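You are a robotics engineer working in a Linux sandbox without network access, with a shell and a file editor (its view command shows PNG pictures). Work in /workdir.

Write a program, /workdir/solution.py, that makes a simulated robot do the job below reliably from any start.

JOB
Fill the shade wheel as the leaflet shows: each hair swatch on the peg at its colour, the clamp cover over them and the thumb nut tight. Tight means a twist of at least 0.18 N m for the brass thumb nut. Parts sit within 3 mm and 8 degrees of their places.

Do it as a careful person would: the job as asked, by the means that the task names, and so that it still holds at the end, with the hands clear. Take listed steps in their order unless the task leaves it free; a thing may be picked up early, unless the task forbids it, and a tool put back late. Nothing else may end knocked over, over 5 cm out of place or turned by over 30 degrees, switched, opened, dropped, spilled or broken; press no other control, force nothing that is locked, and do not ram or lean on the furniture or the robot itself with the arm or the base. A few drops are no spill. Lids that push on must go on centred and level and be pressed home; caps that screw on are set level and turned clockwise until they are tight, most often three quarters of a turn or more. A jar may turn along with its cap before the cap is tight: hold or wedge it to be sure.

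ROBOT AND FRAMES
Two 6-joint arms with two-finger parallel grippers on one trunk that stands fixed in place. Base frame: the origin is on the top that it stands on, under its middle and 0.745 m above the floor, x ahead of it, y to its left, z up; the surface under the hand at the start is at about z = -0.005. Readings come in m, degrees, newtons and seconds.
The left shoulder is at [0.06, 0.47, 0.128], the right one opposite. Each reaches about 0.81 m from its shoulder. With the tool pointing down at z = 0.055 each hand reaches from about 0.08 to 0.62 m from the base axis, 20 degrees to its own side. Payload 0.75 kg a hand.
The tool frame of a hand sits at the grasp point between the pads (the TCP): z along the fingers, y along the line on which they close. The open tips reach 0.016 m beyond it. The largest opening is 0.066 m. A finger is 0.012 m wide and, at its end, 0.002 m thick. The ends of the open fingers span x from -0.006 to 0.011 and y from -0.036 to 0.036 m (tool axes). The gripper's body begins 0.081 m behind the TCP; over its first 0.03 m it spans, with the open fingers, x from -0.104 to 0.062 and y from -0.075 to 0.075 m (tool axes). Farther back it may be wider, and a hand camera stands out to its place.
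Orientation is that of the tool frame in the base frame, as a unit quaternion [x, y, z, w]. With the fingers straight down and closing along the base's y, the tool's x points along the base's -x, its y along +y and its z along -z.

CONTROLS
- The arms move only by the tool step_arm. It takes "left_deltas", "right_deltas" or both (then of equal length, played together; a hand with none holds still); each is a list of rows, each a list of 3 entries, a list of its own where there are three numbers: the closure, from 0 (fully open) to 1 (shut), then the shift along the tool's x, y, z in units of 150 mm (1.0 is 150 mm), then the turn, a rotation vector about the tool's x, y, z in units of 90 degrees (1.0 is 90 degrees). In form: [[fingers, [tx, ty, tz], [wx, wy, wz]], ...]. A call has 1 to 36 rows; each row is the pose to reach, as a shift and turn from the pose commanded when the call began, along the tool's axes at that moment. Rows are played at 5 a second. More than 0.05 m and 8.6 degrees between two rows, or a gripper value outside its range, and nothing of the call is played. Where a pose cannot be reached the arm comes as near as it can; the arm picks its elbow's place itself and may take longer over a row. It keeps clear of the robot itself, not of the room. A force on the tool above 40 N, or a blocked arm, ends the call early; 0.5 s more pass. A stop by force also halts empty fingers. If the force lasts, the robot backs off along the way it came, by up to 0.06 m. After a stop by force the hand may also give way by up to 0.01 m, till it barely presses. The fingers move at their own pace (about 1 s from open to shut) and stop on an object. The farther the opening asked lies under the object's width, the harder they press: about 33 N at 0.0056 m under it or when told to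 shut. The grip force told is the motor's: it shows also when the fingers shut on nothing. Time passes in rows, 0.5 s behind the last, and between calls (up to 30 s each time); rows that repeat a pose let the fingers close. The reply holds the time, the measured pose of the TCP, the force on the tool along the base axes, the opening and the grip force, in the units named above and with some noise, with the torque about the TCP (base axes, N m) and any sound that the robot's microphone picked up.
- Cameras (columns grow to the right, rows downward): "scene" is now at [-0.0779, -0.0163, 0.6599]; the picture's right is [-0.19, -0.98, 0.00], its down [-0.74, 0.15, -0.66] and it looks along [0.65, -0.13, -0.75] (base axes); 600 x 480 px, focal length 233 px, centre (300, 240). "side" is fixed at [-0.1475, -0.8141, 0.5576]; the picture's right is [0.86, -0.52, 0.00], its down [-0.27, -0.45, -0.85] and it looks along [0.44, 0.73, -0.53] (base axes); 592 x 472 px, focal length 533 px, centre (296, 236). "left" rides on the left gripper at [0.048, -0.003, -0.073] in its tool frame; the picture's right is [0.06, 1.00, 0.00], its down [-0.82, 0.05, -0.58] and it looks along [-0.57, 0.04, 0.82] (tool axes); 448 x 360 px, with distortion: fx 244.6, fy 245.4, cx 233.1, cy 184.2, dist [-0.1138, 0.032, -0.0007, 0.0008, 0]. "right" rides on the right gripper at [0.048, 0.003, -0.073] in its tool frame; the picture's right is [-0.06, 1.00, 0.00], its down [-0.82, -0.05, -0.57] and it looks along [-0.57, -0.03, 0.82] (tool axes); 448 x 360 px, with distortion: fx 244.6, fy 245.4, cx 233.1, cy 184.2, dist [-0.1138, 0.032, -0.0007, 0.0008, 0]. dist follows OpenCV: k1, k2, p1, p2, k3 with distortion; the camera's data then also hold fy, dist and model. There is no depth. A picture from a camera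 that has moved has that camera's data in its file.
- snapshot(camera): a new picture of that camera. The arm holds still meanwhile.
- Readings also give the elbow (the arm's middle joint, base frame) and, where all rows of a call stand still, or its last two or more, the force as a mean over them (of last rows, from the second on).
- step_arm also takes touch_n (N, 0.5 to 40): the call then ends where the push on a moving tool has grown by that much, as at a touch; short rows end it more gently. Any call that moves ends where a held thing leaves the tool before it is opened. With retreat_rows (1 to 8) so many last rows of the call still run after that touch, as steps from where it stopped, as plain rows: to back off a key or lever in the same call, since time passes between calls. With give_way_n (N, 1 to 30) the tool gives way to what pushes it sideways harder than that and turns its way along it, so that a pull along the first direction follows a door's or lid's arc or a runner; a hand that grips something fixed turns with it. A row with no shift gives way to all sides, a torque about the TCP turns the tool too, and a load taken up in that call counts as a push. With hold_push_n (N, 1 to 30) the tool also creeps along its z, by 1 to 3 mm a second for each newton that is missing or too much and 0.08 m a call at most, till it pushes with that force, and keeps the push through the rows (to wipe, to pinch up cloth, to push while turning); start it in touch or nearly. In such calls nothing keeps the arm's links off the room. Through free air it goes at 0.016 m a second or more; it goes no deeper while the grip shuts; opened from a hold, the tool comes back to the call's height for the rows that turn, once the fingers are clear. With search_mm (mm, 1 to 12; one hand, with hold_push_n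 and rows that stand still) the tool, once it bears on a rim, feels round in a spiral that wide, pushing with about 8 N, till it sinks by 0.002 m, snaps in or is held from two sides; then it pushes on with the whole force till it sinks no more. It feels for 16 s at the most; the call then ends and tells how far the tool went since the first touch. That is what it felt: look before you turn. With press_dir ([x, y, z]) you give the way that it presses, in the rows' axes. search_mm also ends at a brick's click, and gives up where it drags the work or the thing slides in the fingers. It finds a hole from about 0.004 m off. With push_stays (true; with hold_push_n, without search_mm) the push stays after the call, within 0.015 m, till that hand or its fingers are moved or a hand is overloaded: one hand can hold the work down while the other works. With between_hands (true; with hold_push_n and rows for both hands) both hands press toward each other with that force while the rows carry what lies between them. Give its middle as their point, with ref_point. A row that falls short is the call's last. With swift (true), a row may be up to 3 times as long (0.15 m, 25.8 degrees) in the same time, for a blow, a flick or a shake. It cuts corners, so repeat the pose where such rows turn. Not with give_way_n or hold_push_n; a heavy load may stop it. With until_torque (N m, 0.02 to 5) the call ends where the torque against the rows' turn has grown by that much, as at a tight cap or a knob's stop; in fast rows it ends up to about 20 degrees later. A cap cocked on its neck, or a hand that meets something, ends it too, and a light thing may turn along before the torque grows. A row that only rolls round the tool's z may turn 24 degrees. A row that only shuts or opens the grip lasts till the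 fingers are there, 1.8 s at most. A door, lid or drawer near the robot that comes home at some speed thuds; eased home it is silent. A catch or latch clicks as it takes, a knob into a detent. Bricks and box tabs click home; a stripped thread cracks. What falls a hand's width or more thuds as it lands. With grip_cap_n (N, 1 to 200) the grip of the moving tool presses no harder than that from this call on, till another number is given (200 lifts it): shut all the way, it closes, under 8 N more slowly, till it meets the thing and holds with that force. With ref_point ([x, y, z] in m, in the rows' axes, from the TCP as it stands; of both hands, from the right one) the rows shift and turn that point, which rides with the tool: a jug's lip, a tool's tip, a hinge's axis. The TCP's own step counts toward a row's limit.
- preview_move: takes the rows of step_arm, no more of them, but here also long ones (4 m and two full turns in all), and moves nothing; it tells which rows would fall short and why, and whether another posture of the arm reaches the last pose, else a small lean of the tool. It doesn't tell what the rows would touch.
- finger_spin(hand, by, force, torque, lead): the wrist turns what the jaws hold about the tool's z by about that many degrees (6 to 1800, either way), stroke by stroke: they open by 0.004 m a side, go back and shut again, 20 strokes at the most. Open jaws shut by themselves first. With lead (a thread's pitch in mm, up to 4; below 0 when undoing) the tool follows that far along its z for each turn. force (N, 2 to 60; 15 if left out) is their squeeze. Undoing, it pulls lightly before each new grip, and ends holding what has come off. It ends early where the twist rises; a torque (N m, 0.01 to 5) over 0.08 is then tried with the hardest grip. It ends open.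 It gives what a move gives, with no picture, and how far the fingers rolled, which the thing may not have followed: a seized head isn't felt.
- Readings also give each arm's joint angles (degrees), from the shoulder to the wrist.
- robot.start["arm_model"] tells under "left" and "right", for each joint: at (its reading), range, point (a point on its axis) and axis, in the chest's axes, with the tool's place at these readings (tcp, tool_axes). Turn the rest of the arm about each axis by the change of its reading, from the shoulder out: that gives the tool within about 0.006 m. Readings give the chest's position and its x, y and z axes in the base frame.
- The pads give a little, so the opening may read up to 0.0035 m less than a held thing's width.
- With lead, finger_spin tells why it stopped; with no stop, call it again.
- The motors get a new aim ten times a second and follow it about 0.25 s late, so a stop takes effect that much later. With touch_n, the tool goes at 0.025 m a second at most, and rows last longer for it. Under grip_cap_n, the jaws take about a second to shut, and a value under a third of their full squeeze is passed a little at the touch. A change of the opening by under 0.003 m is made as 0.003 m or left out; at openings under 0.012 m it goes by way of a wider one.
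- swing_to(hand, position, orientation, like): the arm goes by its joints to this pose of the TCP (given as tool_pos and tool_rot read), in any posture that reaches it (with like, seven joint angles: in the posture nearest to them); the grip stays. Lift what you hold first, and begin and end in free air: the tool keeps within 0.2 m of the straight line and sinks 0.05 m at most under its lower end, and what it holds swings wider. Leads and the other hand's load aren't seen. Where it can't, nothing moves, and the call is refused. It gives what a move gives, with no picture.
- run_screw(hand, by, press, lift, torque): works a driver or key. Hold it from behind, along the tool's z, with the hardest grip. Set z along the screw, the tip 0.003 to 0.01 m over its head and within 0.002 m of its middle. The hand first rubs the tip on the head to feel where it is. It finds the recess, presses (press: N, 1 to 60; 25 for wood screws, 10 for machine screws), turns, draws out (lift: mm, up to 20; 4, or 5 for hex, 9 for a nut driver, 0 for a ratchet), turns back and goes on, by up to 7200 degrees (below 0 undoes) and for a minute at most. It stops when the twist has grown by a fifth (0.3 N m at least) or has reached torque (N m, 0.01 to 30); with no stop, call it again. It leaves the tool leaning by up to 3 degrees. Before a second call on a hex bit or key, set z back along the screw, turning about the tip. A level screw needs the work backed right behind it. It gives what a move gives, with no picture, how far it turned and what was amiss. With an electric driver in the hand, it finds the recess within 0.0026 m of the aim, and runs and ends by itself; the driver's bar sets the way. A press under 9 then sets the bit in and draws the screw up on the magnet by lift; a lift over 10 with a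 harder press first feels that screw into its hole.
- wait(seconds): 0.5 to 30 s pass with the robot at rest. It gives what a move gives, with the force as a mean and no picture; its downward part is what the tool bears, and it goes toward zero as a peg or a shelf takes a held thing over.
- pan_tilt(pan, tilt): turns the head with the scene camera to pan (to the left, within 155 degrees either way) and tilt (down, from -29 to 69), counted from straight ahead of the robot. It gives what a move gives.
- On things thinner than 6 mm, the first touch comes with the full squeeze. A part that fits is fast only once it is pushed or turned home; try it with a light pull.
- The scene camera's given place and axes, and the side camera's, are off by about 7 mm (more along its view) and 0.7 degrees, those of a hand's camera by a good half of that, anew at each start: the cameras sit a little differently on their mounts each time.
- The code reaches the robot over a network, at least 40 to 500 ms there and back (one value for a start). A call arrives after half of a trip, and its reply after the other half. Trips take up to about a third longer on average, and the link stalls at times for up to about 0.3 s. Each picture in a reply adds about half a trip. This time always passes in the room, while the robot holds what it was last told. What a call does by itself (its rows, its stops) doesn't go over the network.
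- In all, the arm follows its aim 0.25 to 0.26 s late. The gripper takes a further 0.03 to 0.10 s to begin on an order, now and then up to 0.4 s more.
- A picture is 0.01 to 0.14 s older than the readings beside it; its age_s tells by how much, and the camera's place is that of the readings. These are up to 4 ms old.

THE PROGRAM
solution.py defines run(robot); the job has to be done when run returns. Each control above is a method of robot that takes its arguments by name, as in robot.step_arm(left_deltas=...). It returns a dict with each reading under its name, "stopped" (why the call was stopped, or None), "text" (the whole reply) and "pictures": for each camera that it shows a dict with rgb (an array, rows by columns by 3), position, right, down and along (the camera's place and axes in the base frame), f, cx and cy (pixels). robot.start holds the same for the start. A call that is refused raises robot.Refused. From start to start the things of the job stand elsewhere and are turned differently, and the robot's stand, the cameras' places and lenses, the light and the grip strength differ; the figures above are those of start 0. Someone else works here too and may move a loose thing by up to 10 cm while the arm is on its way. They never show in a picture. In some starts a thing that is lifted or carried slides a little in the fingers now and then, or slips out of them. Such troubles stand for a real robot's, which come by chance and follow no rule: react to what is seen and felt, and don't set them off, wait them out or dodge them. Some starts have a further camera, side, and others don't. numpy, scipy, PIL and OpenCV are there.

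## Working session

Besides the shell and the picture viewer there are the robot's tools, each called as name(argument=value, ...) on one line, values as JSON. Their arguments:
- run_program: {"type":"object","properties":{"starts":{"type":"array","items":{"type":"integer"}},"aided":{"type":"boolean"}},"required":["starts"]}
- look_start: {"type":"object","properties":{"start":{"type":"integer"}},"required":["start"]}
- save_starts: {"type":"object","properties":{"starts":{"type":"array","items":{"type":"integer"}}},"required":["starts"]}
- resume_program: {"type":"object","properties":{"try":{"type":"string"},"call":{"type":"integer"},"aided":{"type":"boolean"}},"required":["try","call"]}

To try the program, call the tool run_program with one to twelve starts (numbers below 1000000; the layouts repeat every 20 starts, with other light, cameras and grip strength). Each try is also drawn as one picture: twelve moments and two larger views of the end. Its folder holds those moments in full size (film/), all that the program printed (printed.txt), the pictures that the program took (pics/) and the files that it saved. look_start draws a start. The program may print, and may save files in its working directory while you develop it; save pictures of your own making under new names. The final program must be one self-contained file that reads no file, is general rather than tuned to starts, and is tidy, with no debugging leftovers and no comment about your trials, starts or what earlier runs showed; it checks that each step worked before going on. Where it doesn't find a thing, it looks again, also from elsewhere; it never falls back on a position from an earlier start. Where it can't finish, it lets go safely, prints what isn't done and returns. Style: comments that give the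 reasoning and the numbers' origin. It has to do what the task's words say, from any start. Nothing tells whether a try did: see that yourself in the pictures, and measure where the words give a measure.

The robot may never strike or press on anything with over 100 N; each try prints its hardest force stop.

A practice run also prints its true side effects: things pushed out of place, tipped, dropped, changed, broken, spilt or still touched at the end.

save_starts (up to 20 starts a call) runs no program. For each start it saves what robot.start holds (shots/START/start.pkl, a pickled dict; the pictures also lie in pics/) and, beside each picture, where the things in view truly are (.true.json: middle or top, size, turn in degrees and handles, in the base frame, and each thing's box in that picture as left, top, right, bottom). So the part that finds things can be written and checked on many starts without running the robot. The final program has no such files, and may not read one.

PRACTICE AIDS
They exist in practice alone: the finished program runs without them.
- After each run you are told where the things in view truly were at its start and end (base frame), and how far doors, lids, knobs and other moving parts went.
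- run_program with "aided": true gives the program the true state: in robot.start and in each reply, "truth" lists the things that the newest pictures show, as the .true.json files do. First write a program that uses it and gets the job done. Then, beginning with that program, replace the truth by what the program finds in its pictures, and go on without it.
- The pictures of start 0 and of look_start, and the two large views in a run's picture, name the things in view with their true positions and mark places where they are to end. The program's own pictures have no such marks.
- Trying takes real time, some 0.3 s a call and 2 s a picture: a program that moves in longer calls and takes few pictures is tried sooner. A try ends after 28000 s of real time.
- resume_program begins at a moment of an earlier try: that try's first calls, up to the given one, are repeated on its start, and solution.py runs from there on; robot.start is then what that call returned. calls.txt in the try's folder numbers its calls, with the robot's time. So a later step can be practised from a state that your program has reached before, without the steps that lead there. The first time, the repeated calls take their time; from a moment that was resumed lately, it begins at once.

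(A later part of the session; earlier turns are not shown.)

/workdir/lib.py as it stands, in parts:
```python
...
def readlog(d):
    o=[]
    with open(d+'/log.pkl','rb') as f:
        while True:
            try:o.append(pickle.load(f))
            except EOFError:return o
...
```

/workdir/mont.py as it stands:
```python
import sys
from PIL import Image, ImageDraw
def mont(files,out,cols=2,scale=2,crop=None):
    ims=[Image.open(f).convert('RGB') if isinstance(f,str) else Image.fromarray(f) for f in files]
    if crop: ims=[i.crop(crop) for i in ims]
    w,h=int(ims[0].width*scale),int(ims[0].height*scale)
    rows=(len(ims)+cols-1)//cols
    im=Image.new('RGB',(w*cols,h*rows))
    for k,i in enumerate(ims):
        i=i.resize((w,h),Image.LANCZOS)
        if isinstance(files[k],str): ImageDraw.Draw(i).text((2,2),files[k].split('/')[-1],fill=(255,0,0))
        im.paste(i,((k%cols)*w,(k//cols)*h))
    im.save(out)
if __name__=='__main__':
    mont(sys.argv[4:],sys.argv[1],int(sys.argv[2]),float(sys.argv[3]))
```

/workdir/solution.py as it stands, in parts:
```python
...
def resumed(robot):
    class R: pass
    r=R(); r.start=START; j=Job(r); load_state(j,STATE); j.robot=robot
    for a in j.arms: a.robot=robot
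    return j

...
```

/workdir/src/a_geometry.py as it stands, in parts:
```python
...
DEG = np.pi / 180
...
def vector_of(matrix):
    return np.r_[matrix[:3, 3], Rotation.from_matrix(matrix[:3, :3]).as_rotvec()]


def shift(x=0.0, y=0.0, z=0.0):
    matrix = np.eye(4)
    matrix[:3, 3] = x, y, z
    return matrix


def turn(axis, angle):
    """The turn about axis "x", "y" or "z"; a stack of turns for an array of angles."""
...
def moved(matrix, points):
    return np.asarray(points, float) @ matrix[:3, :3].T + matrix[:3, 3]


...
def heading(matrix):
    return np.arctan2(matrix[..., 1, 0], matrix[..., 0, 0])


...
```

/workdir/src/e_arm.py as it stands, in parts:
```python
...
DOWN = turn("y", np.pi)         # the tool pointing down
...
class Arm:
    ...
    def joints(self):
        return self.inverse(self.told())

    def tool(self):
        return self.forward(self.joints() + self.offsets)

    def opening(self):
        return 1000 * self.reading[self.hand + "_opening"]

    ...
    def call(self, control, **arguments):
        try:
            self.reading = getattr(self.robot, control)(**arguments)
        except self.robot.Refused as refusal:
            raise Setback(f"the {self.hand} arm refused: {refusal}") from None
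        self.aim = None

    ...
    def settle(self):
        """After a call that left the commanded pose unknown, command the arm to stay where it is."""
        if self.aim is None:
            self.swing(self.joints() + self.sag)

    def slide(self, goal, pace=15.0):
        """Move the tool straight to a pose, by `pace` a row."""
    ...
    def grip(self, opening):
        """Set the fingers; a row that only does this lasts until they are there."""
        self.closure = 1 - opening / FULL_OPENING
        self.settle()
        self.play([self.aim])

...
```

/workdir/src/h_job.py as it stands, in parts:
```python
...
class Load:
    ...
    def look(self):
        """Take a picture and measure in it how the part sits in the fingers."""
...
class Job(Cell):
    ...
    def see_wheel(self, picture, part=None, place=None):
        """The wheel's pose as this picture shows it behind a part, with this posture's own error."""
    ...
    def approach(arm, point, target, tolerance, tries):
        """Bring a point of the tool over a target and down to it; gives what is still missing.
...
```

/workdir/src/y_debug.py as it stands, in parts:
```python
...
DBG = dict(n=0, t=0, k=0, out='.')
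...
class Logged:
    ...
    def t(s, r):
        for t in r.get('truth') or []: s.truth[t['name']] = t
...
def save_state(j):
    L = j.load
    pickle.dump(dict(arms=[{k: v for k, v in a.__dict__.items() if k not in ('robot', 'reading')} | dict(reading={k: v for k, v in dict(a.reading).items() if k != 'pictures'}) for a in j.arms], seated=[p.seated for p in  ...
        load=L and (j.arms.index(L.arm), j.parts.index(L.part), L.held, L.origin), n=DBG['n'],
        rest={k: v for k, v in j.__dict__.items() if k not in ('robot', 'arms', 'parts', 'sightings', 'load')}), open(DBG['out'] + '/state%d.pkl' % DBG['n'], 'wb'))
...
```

```bash
cd /workdir && cat src/c_vision.py src/d_find.py
```

```text
# ------------------------------------------------------------------------------------ seeing

class Picture:
    """One picture with its lens. `camera` is the camera's pose; `hidden` marks covered pixels."""

    def __init__(self, data):
        self.rgb = data["rgb"].astype(np.float32)
        self.camera = shift(*1000 * np.asarray(data["position"]))
        axes = np.transpose([data["right"], data["down"], data["along"]])
        self.camera[:3, :3] = Rotation.from_matrix(axes).as_matrix()
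        self.focal = np.array([data["f"], data.get("fy", data["f"])])
        self.centre = np.array([data["cx"], data["cy"]]) - 0.5      # counted from pixel middles
        self.lens = np.asarray(data.get("dist", np.zeros(5)))
        self.hidden = np.zeros(self.rgb.shape[:2], np.uint8)
        self.joints = self.tint = None      # given by the arm that carries the camera

    def project(self, points):
        """Pixels of points given in the camera's frame."""
        depth = np.maximum(points[..., 2], 1.0)
        x, y = points[..., 0] / depth, points[..., 1] / depth
        k1, k2, p1, p2, _ = self.lens
        r2 = np.minimum(x * x + y * y, 3.0)     # the polynomial holds only near the picture
        gain = 1 + r2 * (k1 + r2 * k2) + 2 * np.clip(p1 * y + p2 * x, -0.1, 0.1)
        return np.stack([x * gain + p2 * r2, y * gain + p1 * r2], -1) * self.focal + self.centre

    def pixels(self, points):
        """Pixels of points given in the base frame."""
        return self.project(moved(inv(self.camera), points))

    def shows(self, pixels):
        inside = np.all((pixels > 3) & (pixels < np.array(self.hidden.shape[::-1]) - 4), axis=-1)
        return inside & (sample(self.hidden, pixels) == 0)

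    def hide(self, polygon):
        """Mark a polygon, and the 4 px beside it that an edge search would run into."""
        polygon = np.clip(polygon, -5000, 5000).round().astype(np.int32)
        cv2.fillPoly(self.hidden, [polygon], 255)
        cv2.polylines(self.hidden, [polygon], True, 255, 8)

    def hull(self, points):
        return cv2.convexHull(np.clip(self.project(points), -5000, 5000).round().astype(np.int32))


def sample(image, pixels):
    """The image's values at an array of pixels, interpolated."""
    flat = pixels.reshape(-1, 2).astype(np.float32)
    rows = np.pad(flat, ((0, 512 - len(flat) % 512), (0, 0))).reshape(-1, 512, 2)
    values = cv2.remap(image, rows, None, cv2.INTER_LINEAR, borderMode=cv2.BORDER_REPLICATE)
    values = values.reshape((-1,) + image.shape[2:])[:len(flat)]
    return values.reshape(pixels.shape[:-1] + image.shape[2:])


def visible_edges(picture, shape, view):
    """The elements that show when the shape has the pose `view` in the camera's frame.

    Gives their pixels, their normals in the picture, how many pixels each moves along its normal
    for a change of the pose, and their ink and play in pixels.
    """
    points, tangents = shape.elements[:, :3], shape.elements[:, 3:6]
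    wall, radius, ink, level, play = shape.elements[:, 6:].T
    outward = unit(np.cross(points - inv(view)[:3, 3], tangents))
    points = points + radius[:, None] * outward
    pixels, ahead, aside = picture.project(
        moved(view, [points, points + 0.1 * tangents, points + 0.1 * outward]))
    normals = unit((ahead - pixels)[:, ::-1] * (-1, 1))
    scale = np.sum((aside - pixels) * normals, 1) / 0.1
    tops = np.zeros(picture.hidden.shape, np.float32)
    for solid in sorted(shape.solids, key=lambda corners: corners[:, 2].max()):
        cv2.fillConvexPoly(tops, picture.hull(moved(view, solid)), float(solid[:, 2].max()))
    covered = sample(cv2.dilate(tops, np.ones((5, 5))), pixels) > level + 2
    # A wall's foot shows only from its own side, and two edges under 3 px apart blur into one.
    other = scale * wall * outward[:, 2]
    distinct = np.where(wall > 0, other < -3, (other < 0.7) | (other > 3))
    keep = picture.shows(pixels) & distinct & ~covered
    slopes = scale[:, None] * np.c_[outward, np.cross(points, outward)]
    ink = ink * scale * norm(outward[:, :2], axis=1)
    return pixels[keep], normals[keep], slopes[keep], ink[keep], (play * scale)[keep]


def edge_profiles(picture, pixels, normals, ink, reach):
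    """How much the picture looks like an edge (0 to 1) at each half pixel along the normals."""
    steps = np.arange(-2 * reach - 6, 2 * reach + 7) / 2
    track = pixels[:, None] + normals[:, None] * steps[:, None]
    along = (normals[:, ::-1] * (-1, 1))[:, None]
    colours = sample(picture.rgb, np.array([track - along, track, track + along])).mean(0)
    # Model of a 6 px window: two flat colours, blurred by 0.75 px, with ink (grey 45) between.
    windows = np.lib.stride_tricks.sliding_window_view(colours - 45.0, 13, axis=1)
    x = np.arange(-6, 7) / 2
    sides = np.stack([ndtr((sign * x - ink[:, None] / 2) / 0.75) for sign in (1, -1)], 2)
    flat = np.sum(windows.sum(3) ** 2, 2) / 13
    explained = np.sum((windows @ np.linalg.qr(sides)[0][:, None]) ** 2, (2, 3)) - flat
    # The added 1500 halves the score of a step of 12 grey levels, which is about the wood's grain.
    return np.maximum(explained, 0) / (np.sum(windows ** 2, (2, 3)) - flat + 1500)


class Fit:
    """The pose near `guess` at which a shape's edges lie on those of the pictures.

    `spread` is how far the guess may be off, along and about its own axes; `in_hand` fits in the
    tool's frame, given the camera's mount. `support` is the share of the visible elements that
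    found an edge, `count` their number, and `information` the inverse covariance of the pose.
    """

    def __init__(self, shape, pictures, guess, spread, mount=None):
        self.shape, self.pose, self.spread = shape, guess, np.asarray(spread, float)
        self.views = [(picture, inv(picture.camera if mount is None else mount))
                      for picture in pictures]
        self.support, self.count, self.information = 0.0, 0, np.zeros((6, 6))
        slopes = self.measure(1)[0]
        if len(slopes) < 12:
            return
        reach = 2.5 * np.percentile(norm(slopes * self.spread, axis=1), 90)
        self.search(int(np.clip(reach, 4, 40)))
        for reach in (4, 2, 2):
            self.refine(guess, reach)

    def measure(self, reach):
        found = []
        for picture, to_camera in self.views:
            pixels, normals, slopes, ink, play = visible_edges(
                picture, self.shape, to_camera @ self.pose)
            found.append((slopes, edge_profiles(picture, pixels, normals, ink, reach), play))
        return [np.concatenate(column) for column in zip(*found)]

    def search(self, reach):
        """Try random poses, ever closer round the best, on ever sharper profiles."""
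        slopes, profiles, _ = self.measure(reach)
        random, best = np.random.default_rng(0), np.zeros((1, 6))
        for width in (1.0, 0.5, 0.3, 0.15, 0.08):
            tries = best[random.integers(len(best), size=1000)]
            tries = np.vstack([best, tries + width * random.normal(size=(1000, 6))])
            slack = 1 + 2 * int(width * reach / 4 + 1)
            blurred = cv2.blur(cv2.dilate(profiles ** 3, np.ones((1, slack))), (slack, 1))
            columns = np.rint(2 * (tries * self.spread) @ slopes.T).astype(int) + 2 * reach
            scores = blurred[np.arange(len(slopes)), np.clip(columns, 0, 4 * reach)].mean(1)
            best = tries[np.argsort(0.004 * np.sum(tries ** 2, 1) - scores)[:12]]
        self.pose = self.pose @ pose(best[0] * self.spread)

    def refine(self, guess, reach):
        """Least squares on the nearest edges, with little weight for those that don't agree."""
        slopes, profiles, play = self.measure(reach)
        steps = np.arange(-2 * reach, 2 * reach + 1) / 2
        column = np.argmax((profiles * (1 - 0.3 * (steps / reach) ** 2))[:, 1:-1], 1) + 1
        before, peak, after = (profiles[np.arange(len(column)), column + i] for i in (-1, 0, 1))
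        between = 0.5 * (before - after) / np.minimum(before - 2 * peak + after, -1e-9)
        offsets = steps[column] + np.clip(between, -1, 1) / 2
        real = (peak > 0.35) & (abs(between) < 1.5)
        noise = np.hypot(0.4, play)     # px; generous, as neighbouring elements err together
        prior, drift, step = np.diag(self.spread ** -2), vector_of(inv(guess) @ self.pose), np.zeros(6)
        for _ in range(8):
            misses = (offsets - slopes @ step) / noise
            weights = real / noise ** 2 / (1 + (misses / (0.7 * reach)) ** 2) ** 2
            self.information = (slopes.T * weights) @ slopes
            step = np.linalg.solve(self.information + prior,
                                   (slopes.T * weights) @ offsets - prior @ drift)
        self.pose = self.pose @ pose(step)
        self.count = int(np.sum(real & (abs(misses) < 1.6)))
        self.support = self.count / max(len(real), 12)


# ----------------------------------------------------------------------------------- finding

def plan_view(picture, height, cell):
    """The picture redrawn as a map of the table at that height: colours, validity, positions."""
    x, y = np.mgrid[20:620:cell, -700:700:cell]     # all that the arms can reach
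    points = np.stack([x, y, np.full(x.shape, height)], -1)
    pixels = picture.pixels(points)
    seen = picture.shows(pixels) & (unit(points - picture.camera[:3, 3])[..., 2] < -0.5)
    left, top, width, length = cv2.boundingRect(seen.astype(np.uint8))
    part = np.s_[top:top + length + 1, left:left + width + 1]
    return sample(picture.rgb, pixels[part]), seen[part], points[part]


def spot_wheel(picture, height, filled=0):
    """The rough pose of the wheel with so many swatches on it, and how well its drawing matches."""
    cell, half = 3, 31
    colours, seen, points = plan_view(picture, height, cell)
    colours[~seen] = np.median(colours[seen], 0)
    colours = cv2.copyMakeBorder(cv2.blur(colours, (3, 3)), *[half] * 4, cv2.BORDER_REPLICATE)
    bars = [(slot, 48, 88, 5, colour) for slot, colour in zip(SLOTS, COLOURS.values())]
    for slot, *_, colour in bars[:filled]:
        bars += [(slot, 44, 69, 6, COLOURS["white"]), (slot, 69, 124, 7, colour)]
    matches = []
    for yaw in np.arange(0, 360, 4) * DEG:
        drawing = np.full((cell * (2 * half + 1),) * 2 + (3,), WOOD, np.float32)
        for slot, inner, outer, side, colour in bars:
            bar = [(inner, -side, 0), (outer, -side, 0), (outer, side, 0), (inner, side, 0)]
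            corners = moved(turn("z", yaw) @ slot, bar)[:, 1::-1] + len(drawing) // 2
            cv2.fillConvexPoly(drawing, corners.round().astype(np.int32), colour)
        drawing = cv2.blur(drawing, (7, 7))[1::cell, 1::cell]
        scores = cv2.matchTemplate(colours, drawing, cv2.TM_CCOEFF_NORMED) * seen
        best = np.unravel_index(scores.argmax(), scores.shape)
        matches.append((shift(*points[best]) @ turn("z", yaw), scores[best]))
    return max(matches, key=lambda match: match[1])


LEAFLET_LEAN = 28 * DEG     # an A3 sheet, 420 by 297, on a stand


def spot_leaflet(picture, table):
    """The leaflet's pose: origin in the middle of its foot, z up the sheet, x out of its back."""
    paper = cv2.blur(picture.rgb.min(2), (3, 3))
    borders = []
    for inset in (8, -8):
        width, foot, top = 210 - inset, inset, 297 - inset
        borders.append([(0, y, z) for y in np.linspace(-190, 190, 12) for z in (foot, foot, top)]
                       + [(0, y, z) for z in np.linspace(20, 277, 6) for y in (-width, width)])
    places = np.mgrid[250:700:5, -400:400:10, 0:1].reshape(3, -1).T + table * Z
    matches = []
    for yaw in np.arange(-40, 41, 2) * DEG:
        sheet = turn("z", yaw) @ turn("y", LEAFLET_LEAN)
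        inner, outer = sample(paper, picture.pixels(
            moved(sheet, borders)[:, None] + places[:, None]))
        scores = np.clip(inner - outer, -40, 40).mean(1)
        matches.append((shift(*places[scores.argmax()]) @ sheet, scores.max() / 40))
    return max(matches, key=lambda match: match[1])


def spot_outlines(picture, shape, middle, height, yaws):
    """Rough poses, best first, at which a shape seems to lie flat with its foot at that height."""
    cell, half = 1.5, 36
    colours, seen, points = plan_view(picture, height + middle[2], cell)
    # Squared gradients tell an edge's direction whichever side is brighter; all but faint ones
    # count alike.
    field = np.sum((cv2.Sobel(colours, -1, 0, 1) + 1j * cv2.Sobel(colours, -1, 1, 0)) ** 2, 2)
    field = np.pad(field / (abs(field) + 100.0 ** 2) * seen, half)
    size = [cv2.getOptimalDFTSize(length) for length in field.shape]
    spectrum = np.fft.fft2(field, size)
    edges = shape.elements[shape.elements[:, 6] <= 0]
    outward = np.cross(edges[:, 3:6], Z)
    outline = (edges[:, :3] + edges[:, 7:8] * outward - middle) @ (1, 1j, 0) / cell
    scores = []
    for spin in np.exp(1j * yaws):
        across = [np.exp(-(np.arange(-half, half + 1) - axis[:, None]) ** 2 / 1.5)
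                  for axis in ((outline * spin).real, (outline * spin).imag)]
        template = (across[0].T * (outward @ (1, 1j, 0) * spin) ** 2) @ across[1]
        match = np.fft.ifft2(spectrum * np.fft.fft2(template.astype(np.complex64), size).conj())
        scores.append(match.real[:len(seen), :seen.shape[1]] / (1.5 * np.pi * len(edges)))
    best, which = np.max(scores, 0), np.argmax(scores, 0)
    peaks = np.argwhere((best == cv2.dilate(best, np.ones((7, 7)))) & (best > 0.28))
    peaks = sorted(map(tuple, peaks), key=lambda peak: -best[peak])[:24]
    return [shift(*points[peak]) @ turn("z", yaws[which[peak]]) @ shift(*-middle) for peak in peaks]



def spot_bare_table(picture, table, radius):
    """Points with nothing but wood within that radius. Most of the map is wood, so that is its median."""
    cell = 5
    colours, seen, points = plan_view(picture, table, cell)
    tone = np.log(cv2.blur(colours, (2, 2)) + 20)
    tone -= np.median(tone[seen], 0)
    light = tone.mean(2)
    bare = seen & (abs(light) < 0.45) & (norm(tone - light[..., None], axis=2) < 0.15)  # past the grain
    room = cell * cv2.distanceTransform(np.pad(bare, 1).astype(np.uint8), cv2.DIST_L2, 5)[1:-1, 1:-1]
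    return points[::3, ::3][room[::3, ::3] > radius]
```

```bash
cd /workdir && cat src/f_cell.py src/y_debug.py exp2.py exp4.py mkres.sh ed.py lib.py; cat runs/016_start0/printed.txt | head -80
```

```text
# ------------------------------------------------------------------ the work place, calibrated

# Corners of the gripper's body in the tool frame: bracket, camera, finger rail and motor.
BODY = np.array([(x, side * y, z) for side in (1, -1) for x, y, z in (
    (-112, 25, -85), (-115, 25, -135), (-70, 25, -81), (62, 25, -75), (30, 35, -48), (-25, 35, -48),
    (35, 76, -81), (-35, 76, -81), (35, 35, -220), (-35, 35, -220))] + [(62, 0, -75)], float)
TRAVEL_HEIGHT = 145.0   # of the tool above the table: a held part passes 40 mm over the stud


class Cell:
    """Both arms, the wheel and the leaflet: where they are, and how to get about among them."""

    def __init__(self, robot):
        self.robot = robot
        self.arms = [Arm(robot, hand) for hand in ("left", "right")]
        self.wheel = self.leaflet = None
        self.head_error = np.eye(4)     # the shift that puts the head camera's view right

    @property
    def table(self):
        return self.wheel[2, 3] - DISC_HEIGHT

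    def clearance(self, tools):
        """The least distance of the gripper's body from the things around, for stacked poses."""
        body = BODY @ np.swapaxes(tools[..., :3, :3], -1, -2) + tools[..., None, :3, 3]
        x, y, z = np.moveaxis(moved(inv(self.wheel), body), -1, 0)
        behind, across, up = np.moveaxis(moved(inv(self.leaflet), body), -1, 0)
        return np.min([
            z + DISC_HEIGHT - 22,                                   # parts on their boards
            np.maximum(np.hypot(x, y) - 125, z - 8),                # swatches on the wheel
            np.maximum(np.hypot(x, y) - 20, z - STUD_HEIGHT),
            np.max([-behind, abs(across) - 220, up - 297], 0),
            norm(body[..., :2], axis=-1) - 45], 0).min(-1)          # the trunk

    def cost(self, arm, tools, margin=12.0):
        """How awkward poses are for that arm; inf where it can't or mustn't go."""
        gap = self.clearance(tools) - margin
        return arm.strain(tools) + np.where(gap < 0, np.inf, (np.maximum(15 - gap, 0) / 10) ** 2)

    def rise(self, arm):
        """Go up to the height for travel, straight up at first to clear pins and neighbours."""
        tool = arm.tool()
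        if tool[2, 3] < self.table + TRAVEL_HEIGHT - 15:
            top = arm.raised(tool, self.table + TRAVEL_HEIGHT)
            if norm((top - tool)[:2, 3]) > 1:
                arm.slide(arm.raised(tool, tool[2, 3] + 20))
            arm.slide(top)

    def travel(self, arm, goal):
        """Swing to a pose in free air, by way of a higher and nearer one if that keeps clearer."""
        other = self.arms[arm is self.arms[0]]
        self.park(other)
        self.cross(arm, goal)

    def cross(self, arm, goal):
        self.rise(arm)
        start, end = arm.inverse(arm.tool()), arm.inverse(goal)
        middle, routes = arm.forward((start + end) / 2), [[end]]
        for back, up in ((0, 40), (40, 40), (60, 90), (100, 120)):
            via = arm.raised(shift(-back) @ middle, middle[2, 3] + up)
            if np.isfinite(arm.strain(via)):
                routes.append([arm.inverse(via), end])

        def gap(route):
            path = arm.forward(np.linspace([start] + route[:-1], route, 20))
            return min(self.clearance(path).min(), path[..., 2, 3].min() - self.table - 100)
        enough = min(30, gap([start]) - 3, self.clearance(goal) - 3)
        for joints in max(routes, key=lambda route: min(gap(route), enough)):
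            arm.swing(joints - arm.offsets)

    @staticmethod
    def parking(arm):
        """Straight ahead of its shoulder, where the other arm never comes."""
        return shift(280, arm.shoulder[1], 220) @ DOWN

    def park(self, arm):
        if norm(arm.tool()[:3, 3] - self.parking(arm)[:3, 3]) > 70:
            self.cross(arm, self.parking(arm))

    def viewpoints(self, arm, point, distance, slants):
        """Tool poses that show a point in the picture's upper half, clear of the fingers."""
        sight = turn("y", 17 * DEG) @ shift(*-arm.mount[:3, 3])
        return np.array([
            shift(*point) @ turn("z", side) @ turn("y", slant * DEG) @ shift(z=distance)
            @ turn("z", roll - side) @ DOWN @ sight
            for slant in slants for side in np.arange(0, 360, 45 if slant else 360) * DEG
            for roll in np.arange(0, 360, 20) * DEG])

    def look_at(self, arm, point, distance, margin=20.0, square=False):
        """Take a picture of a point, from as straight above and as near at hand as may be."""
        tools = self.viewpoints(arm, point, distance, (0, 15, 30, 45))
        slant = np.arccos(unit((tools @ arm.mount)[:, :3, 3] - point)[:, 2])
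        way = norm(arm.inverse(tools) - arm.inverse(arm.tool()), axis=1)
        if square:
            way = 4 * abs(heading(tools @ DOWN))
        costs = self.cost(arm, tools, margin) + (slant / (25 * DEG)) ** 2 + 0.5 * way
        costs[tools[:, 2, 3] < self.table + TRAVEL_HEIGHT - 15] = np.inf
        if not np.isfinite(costs.min()):
            raise Setback(f"the {arm.hand} hand can't look there")
        self.rise(arm)
        if 0 < arm.closure < 1:     # empty fingers go out of the view
            arm.grip(FULL_OPENING)
        self.travel(arm, tools[costs.argmin()])
        return arm.look()

    def overview(self):
        picture = Picture(self.robot.snapshot(camera="scene")["pictures"]["scene"])
        picture.camera = self.head_error @ picture.camera
        return picture

    def find_fixtures(self):
        """Find the wheel and the leaflet roughly with the head camera, the arms out of its view."""
        for arm in self.arms:
            arm.swing(arm.inverse(shift(z=40) @ self.parking(arm)))
        for direction in (None, (0, 55), (-20, 50), (20, 50)):
            if direction:
                self.robot.pan_tilt(pan=direction[0], tilt=direction[1])
            picture = self.overview()
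            self.wheel, wheel_match = spot_wheel(picture, DISC_HEIGHT - 5)
            self.leaflet, leaflet_match = spot_leaflet(picture, -5)
            note("fixtures", vector_of(self.wheel), wheel_match, self.leaflet[:3, 3], leaflet_match)
            if wheel_match > 0.45 and leaflet_match > 0.5:
                return
        raise Setback("the wheel and its leaflet weren't found")

    def sight_wheel(self, picture):
        """Fit the empty wheel in a picture whose camera may still be some degrees off."""
        guess = spot_wheel(picture, self.wheel[2, 3])[0]
        eye, fits = picture.camera[:3, 3], []
        for depth in (0, -12, 12, -24, 24):
            fit = Fit(wheel_shape(), [picture], shift(*depth * unit(guess[:3, 3] - eye)) @ guess,
                      (3, 3, 5, 3 * DEG, 3 * DEG, 2 * DEG))
            fits.append(Fit(fit.shape, [picture], fit.pose, (2, 2, 3, 2 * DEG, 2 * DEG, DEG)))
            if fits[-1].support > 0.8:
                break
        return max(fits, key=lambda fit: fit.count)

    def calibrate(self):
        """Look at the wheel from six very different postures of each arm and adjust the models."""
        sights, rough = [], self.wheel
        for arm in self.arms:
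            picture, used = self.look_at(arm, self.wheel[:3, 3], 250, margin=45), []
            for _ in range(12):
                used.append(picture.joints)
                fit = self.sight_wheel(picture)
                note("sight", arm.hand, fit.support, fit.count, vector_of(inv(self.wheel) @ fit.pose) / U)
                show("cal", picture, fit)
                if fit.support > 0.65 and fit.count > 120:
                    sights.append(Sight(arm, picture, fit))
                    misfit = self.adjust(sights)
                own = [sight for sight in sights if sight.arm is arm]
                if len(own) >= 6:
                    break
                tools = self.viewpoints(arm, self.wheel[:3, 3], 215, (0, 20, 35))
                tools = tools[(self.cost(arm, tools, 35) < 1.5)
                              & (tools[:, 2, 3] > self.table + TRAVEL_HEIGHT)]
                # The roll has three times the other joints' range here, so it counts a third.
                apart = (arm.inverse(tools)[:, None] - used) / (1, 1, 1, 1, 1, 3)
                self.travel(arm, tools[norm(apart, axis=2).min(1).argmax()])
                picture = arm.look()
            if len(own) < 6 or misfit > 3:
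                raise Setback(f"the {arm.hand} arm couldn't be calibrated on the wheel")
            arm.tint = np.median([sight.grey / sight.grey.mean() for sight in own], 0)
        self.head_error = shift(*(self.wheel - rough)[:3, 3])
        self.leaflet = self.head_error @ self.leaflet

    def adjust(self, sights):
        """Solve for the wheel's pose, the joint offsets and the mounts; gives the misfit in sigmas."""
        told = {arm: arm.told_mount() for arm in self.arms}

        def misses(unknowns):
            self.wheel = shift(*unknowns[:3]) @ turn("z", unknowns[3])
            rows = []
            for arm, (offsets, error) in zip(self.arms, unknowns[4:].reshape(2, 2, 6)):
                arm.offsets, arm.mount = offsets.copy(), told[arm] @ pose(error)
                rows += [offsets / JOINT_SPREAD, error / MOUNT_SPREAD]
            return np.concatenate(rows + [sight.misses(self.wheel) for sight in sights])

        first = [self.wheel[:3, 3], [heading(self.wheel)]]
        for arm in self.arms:
            first += [arm.offsets, vector_of(inv(told[arm]) @ arm.mount)]
        best = least_squares(misses, np.concatenate(first), x_scale="jac", loss="soft_l1",
                             f_scale=3, ftol=1e-4, max_nfev=15).x
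        return np.sqrt(np.mean(misses(best) ** 2))


class Sight:
    """What one calibration picture tells: the wheel and the fingers as its camera saw them."""
    FLOOR = np.array([0.2, 0.2, 0.2, 0.07 * DEG, 0.07 * DEG, 0.07 * DEG])   # the arm model's own error

    def __init__(self, arm, picture, wheel):
        self.arm, self.joints = arm, picture.joints
        self.wheel = inv(picture.camera) @ wheel.pose
        stripe = moved(wheel.pose @ SLOTS[list(COLOURS).index("grey")], np.outer(range(60, 85, 3), X))
        self.grey = np.median(sample(picture.rgb, picture.pixels(stripe)), 0) + 1
        picture.hidden[:] = 0
        fingers = Fit(fingers_shape(FULL_OPENING), [picture], np.eye(4), MOUNT_SPREAD, arm.mount)
        self.fingers = inv(arm.mount) @ fingers.pose
        self.wheel_weight = self.weight(wheel.information, self.FLOOR)
        # All pictures of an arm share the error of the fingers' outline, so each counts less.
        self.finger_weight = self.weight(fingers.information, 3 * self.FLOOR) * (fingers.support > 0.7)

    @staticmethod
    def weight(information, floor):
        covariance = inv(information + 1e-6 * np.eye(6)) + np.diag(floor ** 2)
        return inv(np.linalg.cholesky(covariance))

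    def misses(self, wheel):
        camera = self.arm.forward(self.joints + self.arm.offsets) @ self.arm.mount
        return np.r_[self.wheel_weight @ vector_of(inv(wheel) @ camera @ self.wheel),
                     self.finger_weight @ vector_of(self.arm.mount @ self.fingers)]


# ---- development hooks
import pickle, os, time
U = np.array([1, 1, 1, DEG, DEG, DEG])
np.set_printoptions(precision=2, suppress=True, linewidth=200, floatmode='fixed')
DBG = dict(n=0, t=0, k=0, out='.')
def note(*a):
    s = ' '.join('%.2f' % x if isinstance(x, (float, np.floating)) else str(x) for x in a)
    with open(DBG['out'] + '/notes.txt', 'a') as f: f.write('[%d %.0fs] %s\n' % (DBG['n'], DBG['t'], s))
def drawn(picture, *fits, k=3):
    im = cv2.resize(picture.rgb.astype(np.uint8), None, fx=k, fy=k, interpolation=cv2.INTER_CUBIC)
    for fit, col in zip(fits, [(0, 200, 0), (255, 0, 255), (0, 0, 255)] * 9):
        tc = [t for p, t in fit.views if p is picture]
        for uv in visible_edges(picture, fit.shape, (tc[0] if tc else inv(picture.camera)) @ fit.pose)[0]:
            cv2.circle(im, tuple(np.round(((uv + .5) * k - .5) * 8).astype(int)), 12, col, -1, cv2.LINE_AA, 3)
    return im
def show(name, picture, *fits):
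    if DBG.get('draw'):
        os.makedirs(DBG['out'] + '/dbg', exist_ok=True)
        cv2.imwrite(DBG['out'] + '/dbg/%04d_%s.jpg' % (DBG['n'], name), drawn(picture, *fits)[..., ::-1])
class Logged:
    def __init__(s, robot):
        s.r = robot; s.start = robot.start; s.Refused = robot.Refused; s.f = open('log.pkl', 'wb'); s.truth = {}
        pickle.dump(('start', {}, dict(robot.start)), s.f); s.t(robot.start)
    def t(s, r):
        for t in r.get('truth') or []: s.truth[t['name']] = t
    def __getattr__(s, name):
        def call(**k):
            try: r = getattr(s.r, name)(**k)
            except s.Refused as e:
                pickle.dump((name, k, str(e)), s.f); note('REFUSED', name, e); raise
            DBG['n'] += 1; DBG['t'] = r.get('time_s', DBG['t']); s.t(r)
            pickle.dump((name, k, dict(r)), s.f); s.f.flush()
            return r
        return call
def save_state(j):
    L = j.load
    pickle.dump(dict(arms=[{k: v for k, v in a.__dict__.items() if k not in ('robot', 'reading')} | dict(reading={k: v for k, v in dict(a.reading).items() if k != 'pictures'}) for a in j.arms], seated=[p.seated for p in j.parts], sight=[s.__dict__ for s in j.sightings],
        load=L and (j.arms.index(L.arm), j.parts.index(L.part), L.held, L.origin), n=DBG['n'],
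        rest={k: v for k, v in j.__dict__.items() if k not in ('robot', 'arms', 'parts', 'sightings', 'load')}), open(DBG['out'] + '/state%d.pkl' % DBG['n'], 'wb'))
def load_state(j, f):
    d = pickle.loads(f) if isinstance(f, bytes) else pickle.load(open(f, 'rb')); j.__dict__.update(d['rest']); DBG['n'] = d['n']
    for a, s in zip(j.arms, d['arms']): a.__dict__.update(s)
    for p, s in zip(j.parts, d['seated']): p.seated = s
    j.sightings = [Sighting(**s) for s in d['sight']]; L = d['load']
    j.load = L and Load(j.arms[L[0]], j.parts[L[1]], L[2], L[3])
DBG['hook'] = lambda j: None
def run(robot):
    robot = Logged(robot); t0=time.time(); DBG['draw']=1; DBG['hook']=save_state
    j = Job(robot); j.find_fixtures(); j.calibrate(); save_state(j)
    try:
        for part in j.parts[:13]:
            j.fit(part); save_state(j)
        part=j.parts[13]; s=j.find(part); arm,grasp,m=j.plan(part,s.place,4); j.take(arm,part,s,grasp); save_state(j)
    except Setback as e:
        print(part.name, e)
    print(time.time()-t0)
def run(robot):
    robot = Logged(robot); t0=time.time(); DBG['draw']=1
    j = resumed(robot); a=j.load.arm
    def tell(w):
        r=a.reading; print(w,vector_of(inv(j.wheel)@j.load.place())/U,r[a.hand+'_contact_force'],r[a.hand+'_ft_torque'],a.opening(),r['stopped'],r['time_s'],[l for l in r['text'].split('\n') if not l.startswith(('left_','right_','chest','head','time'))], [k for k in r if not k.startswith(('left','right','chest','head'))], a.joints()[5]/DEG)
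    tell('0'); a.press(5); tell('press')
    for i in range(3):
        a.call('finger_spin',hand=a.hand,by=720,force=20,torque=0.3,lead=1.0); tell('spin')
        a.look(); print(robot.truth['brass thumb nut'])
        if a.reading['stopped']: break
    save_state(j)
    print(time.time()-t0)
#!/bin/bash
# mkres.sh STATEFILE EXPFILE : solution that begins from a saved state
cat src/[a-y]_*.py > solution.py
python3 - "$1" >> solution.py <<'PY'
import sys,pickle,base64,zlib,os
run=os.path.dirname(sys.argv[1]);s=pickle.load(open(run+'/log.pkl','rb'))[2]
if s['time_s']>1: s=pickle.load(open('shots/0/start.pkl','rb'))
s={k:v for k,v in s.items() if k not in('truth','text')};s['pictures']={h:dict(s['pictures'][h],rgb=s['pictures'][h]['rgb'][:4,:4].copy()) for h in('left','right')}
print('import base64,zlib\nSTATE,START=pickle.loads(zlib.decompress(base64.b64decode(%r)))'%base64.b64encode(zlib.compress(pickle.dumps((open(sys.argv[1],'rb').read(),s)))))
print('''def resumed(robot):
    class R: pass
    r=R(); r.start=START; j=Job(r); load_state(j,STATE); j.robot=robot
    for a in j.arms: a.robot=robot
    return j
''')
PY
cat $2 >> solution.py
def sub(f,a,b,cnt=1):
    s=open(f).read(); assert a in s,(f,a); open(f,'w').write(s.replace(a,b,cnt))
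def cut(f,a,b,new):
    s=open(f).read(); i=s.index(a); k=s.index(b,i) if b else len(s); open(f,'w').write(s[:i]+new+s[k:])
A,B,C,D,E,F,G,H=['src/'+n+'.py' for n in 'a_geometry b_shapes c_vision d_find e_arm f_cell g_parts h_job'.split()]
import glob
for f in sorted(glob.glob('/workdir/src/[a-y]_*.py')): exec(compile(open(f).read(),f,'exec'))
from mont import mont
def readlog(d):
    o=[]
    with open(d+'/log.pkl','rb') as f:
        while True:
            try:o.append(pickle.load(f))
            except EOFError:return o
def unp(d):
    p=Picture.__new__(Picture);p.__dict__.update(d);p.rgb=p.rgb.astype(np.float32);return p
def crop(p,fits,c,half=110,k=3):
    im=drawn(p,*fits,k=k);uv=np.clip(c,half,np.array([448,360])-half).astype(int)
    return im[(uv[1]-half)*k:(uv[1]+half)*k,(uv[0]-half)*k:(uv[0]+half)*k]
class R: pass
def states(run): return sorted(glob.glob(run+'/state*.pkl'),key=lambda s:int(s.split('state')[-1][:-4]))
def replay(run,want=None):
    """yields (call, job, arm, picture) with the last saved state before the call"""
    L=readlog(run);r=R();r.start=L[0][2];r.Refused=KeyError
    res=r.start['time_s']>1
    if res: r.start=pickle.load(open('shots/0/start.pkl','rb'))
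    j=Job(r);sts=states(run);load_state(j,sts[0]);n0=int(open(run+'/calls.txt').read().split('\n')[-2].split()[0])-len(L)+1 if res else 0;last=L[0][2];DBG['out']='/tmp'
    for i,(n,k,rep) in enumerate(L,n0):
        if run+'/state%d.pkl'%(i-1) in sts: load_state(j,run+'/state%d.pkl'%(i-1))
        if isinstance(rep,str): continue
        if n!='snapshot': last=rep;continue
        if k['camera'] not in('left','right') or (want and i not in want): continue
        a=j.arms[k['camera']=='right'];a.reading=last;r.snapshot=lambda camera:rep
        yield i,j,a,a.look()
0 [  -0.74   -0.17   30.83   -0.38    1.02 -149.98] [2.4, 3.5, 6.8] [-0.3, 0.12, -0.01] 30.8 None 492.7 ["right joints allow a turn about the tool's z of: [140.0, -210.0]"] ['stopped', 'text', 'time_s', 'truth'] 34.69369033829496
press [  -0.90   -0.42   28.05   -0.22    0.87 -150.00] [3.7, 8.3, 11.2] [-0.14, 0.12, -0.05] 30.4 None 494.9 ["right joints allow a turn about the tool's z of: [140.0, -210.0]"] ['stopped', 'text', 'time_s', 'truth', 'pictures'] 34.573299762242705
spin [ 0.53  0.02 25.77  2.20 -7.03 92.12] [-7.1, -13.2, -3.5] [0.36, -0.13, 0.02] 47.4 None 560.4 ['fingers rolled: 406.0', 'strokes: 9'] ['stopped', 'text', 'time_s', 'fingers rolled', 'strokes', 'truth', 'pictures'] 152.45896827377257
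{'name': 'brass thumb nut', 'centre': [0.273, -0.068, 0.076], 'size': [0.032, 0.032, 0.016], 'yaw': -93.0, 'tilt': 0, 'foot_top_z': [0.068, 0.084]}
spin [ 0.74  0.84 25.99  2.35 -7.39 93.01] [-1.8, -5.1, 1.2] [0.34, -0.22, 0.08] 30.599999999999998 the arm has no room for the strokes 598.9 ['fingers rolled: 105.0', 'strokes: 4', 'stopped: the arm has no room for the strokes'] ['stopped', 'text', 'time_s', 'fingers rolled', 'strokes', 'truth', 'pictures'] 151.5694641381317
{'name': 'brass thumb nut', 'centre': [0.273, -0.068, 0.075], 'size': [0.032, 0.032, 0.016], 'yaw': 162.0, 'tilt': 0, 'foot_top_z': [0.067, 0.083]}
299.21703028678894
```

```bash
cd /workdir && ls runs/016_start0 runs/016_start0/pics runs/015_start0/*.pkl; cat runs/016_start0/calls.txt | tail -8; python3 -c "
from lib import *
L=readlog('runs/016_start0')
for n,k,r in L[1:]:
    print(n,k if n!='step_arm' else ''); print(r['text'] if not isinstance(r,str) else r); print()
" | head -120
```

```text
runs/015_start0/log.pkl
runs/015_start0/state329.pkl
runs/015_start0/state363.pkl
runs/015_start0/state384.pkl
runs/015_start0/state389.pkl
runs/015_start0/state404.pkl
runs/015_start0/state411.pkl
runs/015_start0/state419.pkl
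runs/015_start0/state420.pkl

runs/016_start0:
calls.txt
film
film.png
log.pkl
pics
printed.txt
solution.py
state425.pkl

runs/016_start0/pics:
466_right.json
466_right.png
470_right.json
470_right.png
473_right.json
473_right.png
418 491.8 s step_arm
419 492.7 s step_arm
420 492.9 s snapshot
421 494.9 s step_arm
422 560.4 s finger_spin
423 560.5 s snapshot
424 598.9 s finger_spin
425 599.1 s snapshot
step_arm 
time_s: 494.9
left_tool_pos: [0.2795, 0.4636, 0.2161]
left_tool_rot: [0.009, 0.999, -0.029, -0.016]
left_contact_force: [10.9, -0.2, 3.5]
left_mean force: [11.12, -0.17, 4.03]
left_ft_torque: [0.11, -0.14, -0.02]
left_opening: 0.046
left_finger_force: 0.1
left_joint angles: [-1.2, -25.2, 0.0, 117.0, 3.2, 90.2, -2.3]
left_elbow: [-0.014, 0.4681, 0.4251]
right_tool_pos: [0.2749, -0.0642, 0.0837]
right_tool_rot: [-0.241, 0.97, -0.019, -0.011]
right_contact_force: [3.7, 8.3, 11.2]
right_mean force: [3.87, 7.76, 10.47]
right_ft_torque: [-0.14, 0.12, -0.05]
right_opening: 0.0304
right_finger_force: 32.7
right_joint angles: [62.3, 25.3, 0.0, 82.4, -0.6, 74.9, 34.5]
right_elbow: [0.1441, -0.3091, 0.374]
right joints allow a turn about the tool's z of: [140.0, -210.0]
chest position: [0.0001, -0.0001, 0.1282]
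chest axes: [[1.0, 0.0, 0.0001], [0.0, 1.0, 0.0], [-0.0001, 0.0, 1.0]]
head pan, tilt: [-11.2, 48.6]

finger_spin {'hand': 'right', 'by': 720, 'force': 20, 'torque': 0.3, 'lead': 1.0}
time_s: 560.4
left_tool_pos: [0.2794, 0.4636, 0.2161]
left_tool_rot: [0.009, 0.999, -0.029, -0.016]
left_contact_force: [10.6, 0.3, 3.5]
left_mean force: [10.51, 0.0, 3.44]
left_ft_torque: [0.12, -0.13, -0.03]
left_opening: 0.046
left_finger_force: 0.0
left_joint angles: [-1.2, -25.2, 0.0, 117.0, 3.2, 90.2, -2.3]
left_elbow: [-0.014, 0.4681, 0.4251]
right_tool_pos: [0.2737, -0.0648, 0.0814]
right_tool_rot: [0.706, 0.707, -0.022, 0.011]
right_contact_force: [-7.1, -13.2, -3.5]
right_mean force: [-6.74, -12.15, -3.28]
right_ft_torque: [0.36, -0.13, 0.02]
right_opening: 0.0474
right_finger_force: 0.1
right_joint angles: [62.4, 25.4, 0.0, 82.6, -0.5, 74.8, 152.4]
right_elbow: [0.1449, -0.3079, 0.3742]
chest position: [0.0001, -0.0001, 0.1282]
chest axes: [[1.0, 0.0, 0.0], [0.0, 1.0, 0.0], [0.0, 0.0, 1.0]]
head pan, tilt: [-11.2, 48.6]
fingers rolled: 406.0
strokes: 9

snapshot {'camera': 'right'}
taken

finger_spin {'hand': 'right', 'by': 720, 'force': 20, 'torque': 0.3, 'lead': 1.0}
time_s: 598.9
left_tool_pos: [0.2793, 0.4636, 0.216]
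left_tool_rot: [0.008, 0.999, -0.029, -0.016]
left_contact_force: [9.8, 0.5, 2.9]
left_ft_torque: [0.1, -0.12, -0.04]
left_opening: 0.046
left_finger_force: 0.0
left_joint angles: [-1.3, -25.2, 0.0, 117.0, 3.2, 90.2, -2.3]
left_elbow: [-0.014, 0.4681, 0.4251]
right_tool_pos: [0.2735, -0.0655, 0.0816]
right_tool_rot: [0.701, 0.713, -0.025, 0.012]
right_contact_force: [-1.8, -5.1, 1.2]
right_ft_torque: [0.34, -0.22, 0.08]
right_opening: 0.0306
right_finger_force: 17.4
right_joint angles: [62.4, 25.4, 0.0, 82.5, -0.6, 75.1, 151.6]
right_elbow: [0.1439, -0.3082, 0.3729]
chest position: [0.0001, -0.0001, 0.1282]
chest axes: [[1.0, 0.0, 0.0], [0.0, 1.0, 0.0], [0.0, 0.0, 1.0]]
head pan, tilt: [-11.2, 48.6]
fingers rolled: 105.0
strokes: 4
stopped: the arm has no room for the strokes

snapshot {'camera': 'right'}
taken
```

View /workdir/runs/016_start0/film.png

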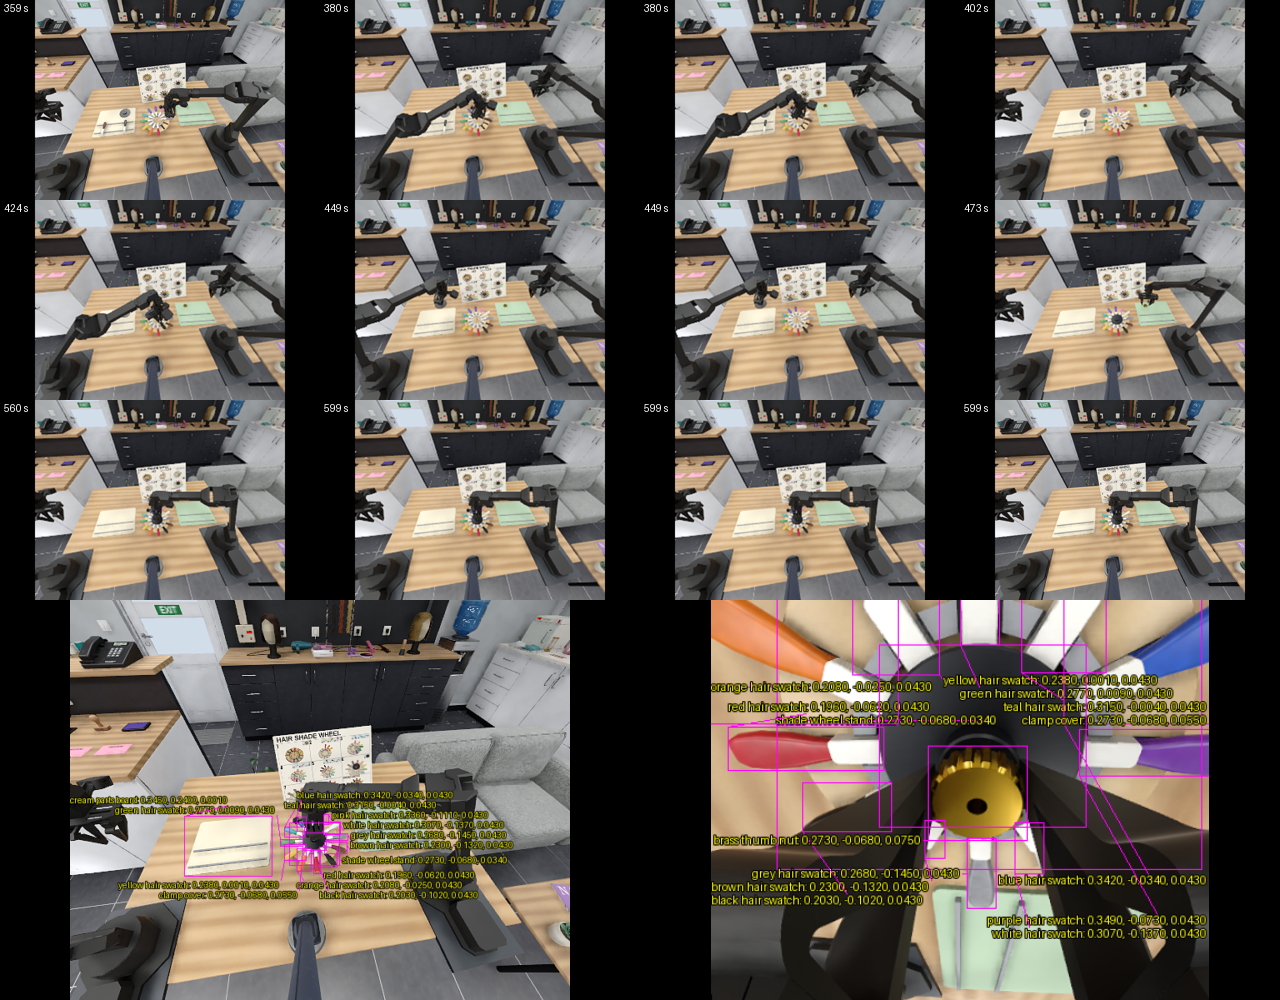

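```bash
cd /workdir && cat > exp4.py <<'EOF'
def run(robot):
    robot = Logged(robot); t0=time.time(); DBG['draw']=1
    j = resumed(robot); a=j.load.arm; nut=j.parts[-1]
    def tell(w,look=False):
        r=a.reading; print(w,vector_of(inv(j.wheel)@a.tool()@DOWN)[:3],a.tool()[:2,2]/DEG,r[a.hand+'_contact_force'],r[a.hand+'_ft_torque'],a.opening(),r[a.hand+'_finger_force'],r['stopped'],r['time_s'],[l for l in r['text'].split('\n') if not l.startswith(('left','right','chest','head','time'))], round(a.joints()[5]/DEG,1))
        if look: a.look(); t=robot.truth['brass thumb nut']; print('    ',t['centre'],t['yaw'],t['tilt'],t['foot_top_z'],robot.truth['shade wheel stand']['centre'],robot.truth['shade wheel stand']['yaw'])
    def roll(angle,pace,**o):
        a.settle()
        rows=[[a.closure,[0,0,0],[0,0,x/(90*DEG)]] for x in np.linspace(0,angle,int(abs(angle)/pace)+2)[1:]]
        a.call('step_arm',**{a.hand+'_deltas':rows},**o)
    tell('0',1); a.grip(46); j.load=None; tell('open',1)
    h=30
    for i in range(9):
        roll(-160*DEG-a.joints()[5],23*DEG); tell('back')
        w=j.see_wheel(a.look(),nut,j.wheel@shift(z=h))
        goal=shift(*moved(w,(0,0,h+5+16)))@turn('z',heading(a.tool()@DOWN))@DOWN
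        a.slide(goal); j.approach(a,16*Z,moved(goal,16*Z),0.7,2); tell('centred')
        a.closure=1; a.call('step_arm',**{a.hand+'_deltas':[[1,[0,0,0],[0,0,0]]]},grip_cap_n=12); tell('grip')
        roll(160*DEG-a.joints()[5],20*DEG,until_torque=0.1); tell('turn',1); h-=0.9
        save_state(j)
        if a.reading['stopped']: break
        a.grip(46)
    if a.reading['stopped']:
        a.grip(46); roll(-a.joints()[5],23*DEG); tell('back',1)
        a.closure=1; a.call('step_arm',**{a.hand+'_deltas':[[1,[0,0,0],[0,0,0]]]},grip_cap_n=200); tell('grip'); save_state(j)
        for i in range(25):
            a.aim=1; roll(1*DEG,2*DEG); tell('step')
            if abs(a.reading[a.hand+'_ft_torque'][2])>0.4: break
        a.aim=None; tell('end',1); a.grip(46)
    print(time.time()-t0)
EOF
grep -o '"name": "[^"]*"' shots/0/pics/*scene*.true.json | sort -u | head -30; ./mkres.sh runs/015_start0/state420.pkl exp4.py
```

```text
"name": "black hair swatch"
"name": "blue hair swatch"
"name": "brass thumb nut"
"name": "brown hair swatch"
"name": "clamp cover"
"name": "cream parts board"
"name": "green hair swatch"
"name": "grey hair swatch"
"name": "orange hair swatch"
"name": "pink hair swatch"
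"name": "purple hair swatch"
"name": "red hair swatch"
"name": "shade wheel stand"
"name": "teal hair swatch"
"name": "white hair swatch"
"name": "yellow hair swatch"
```

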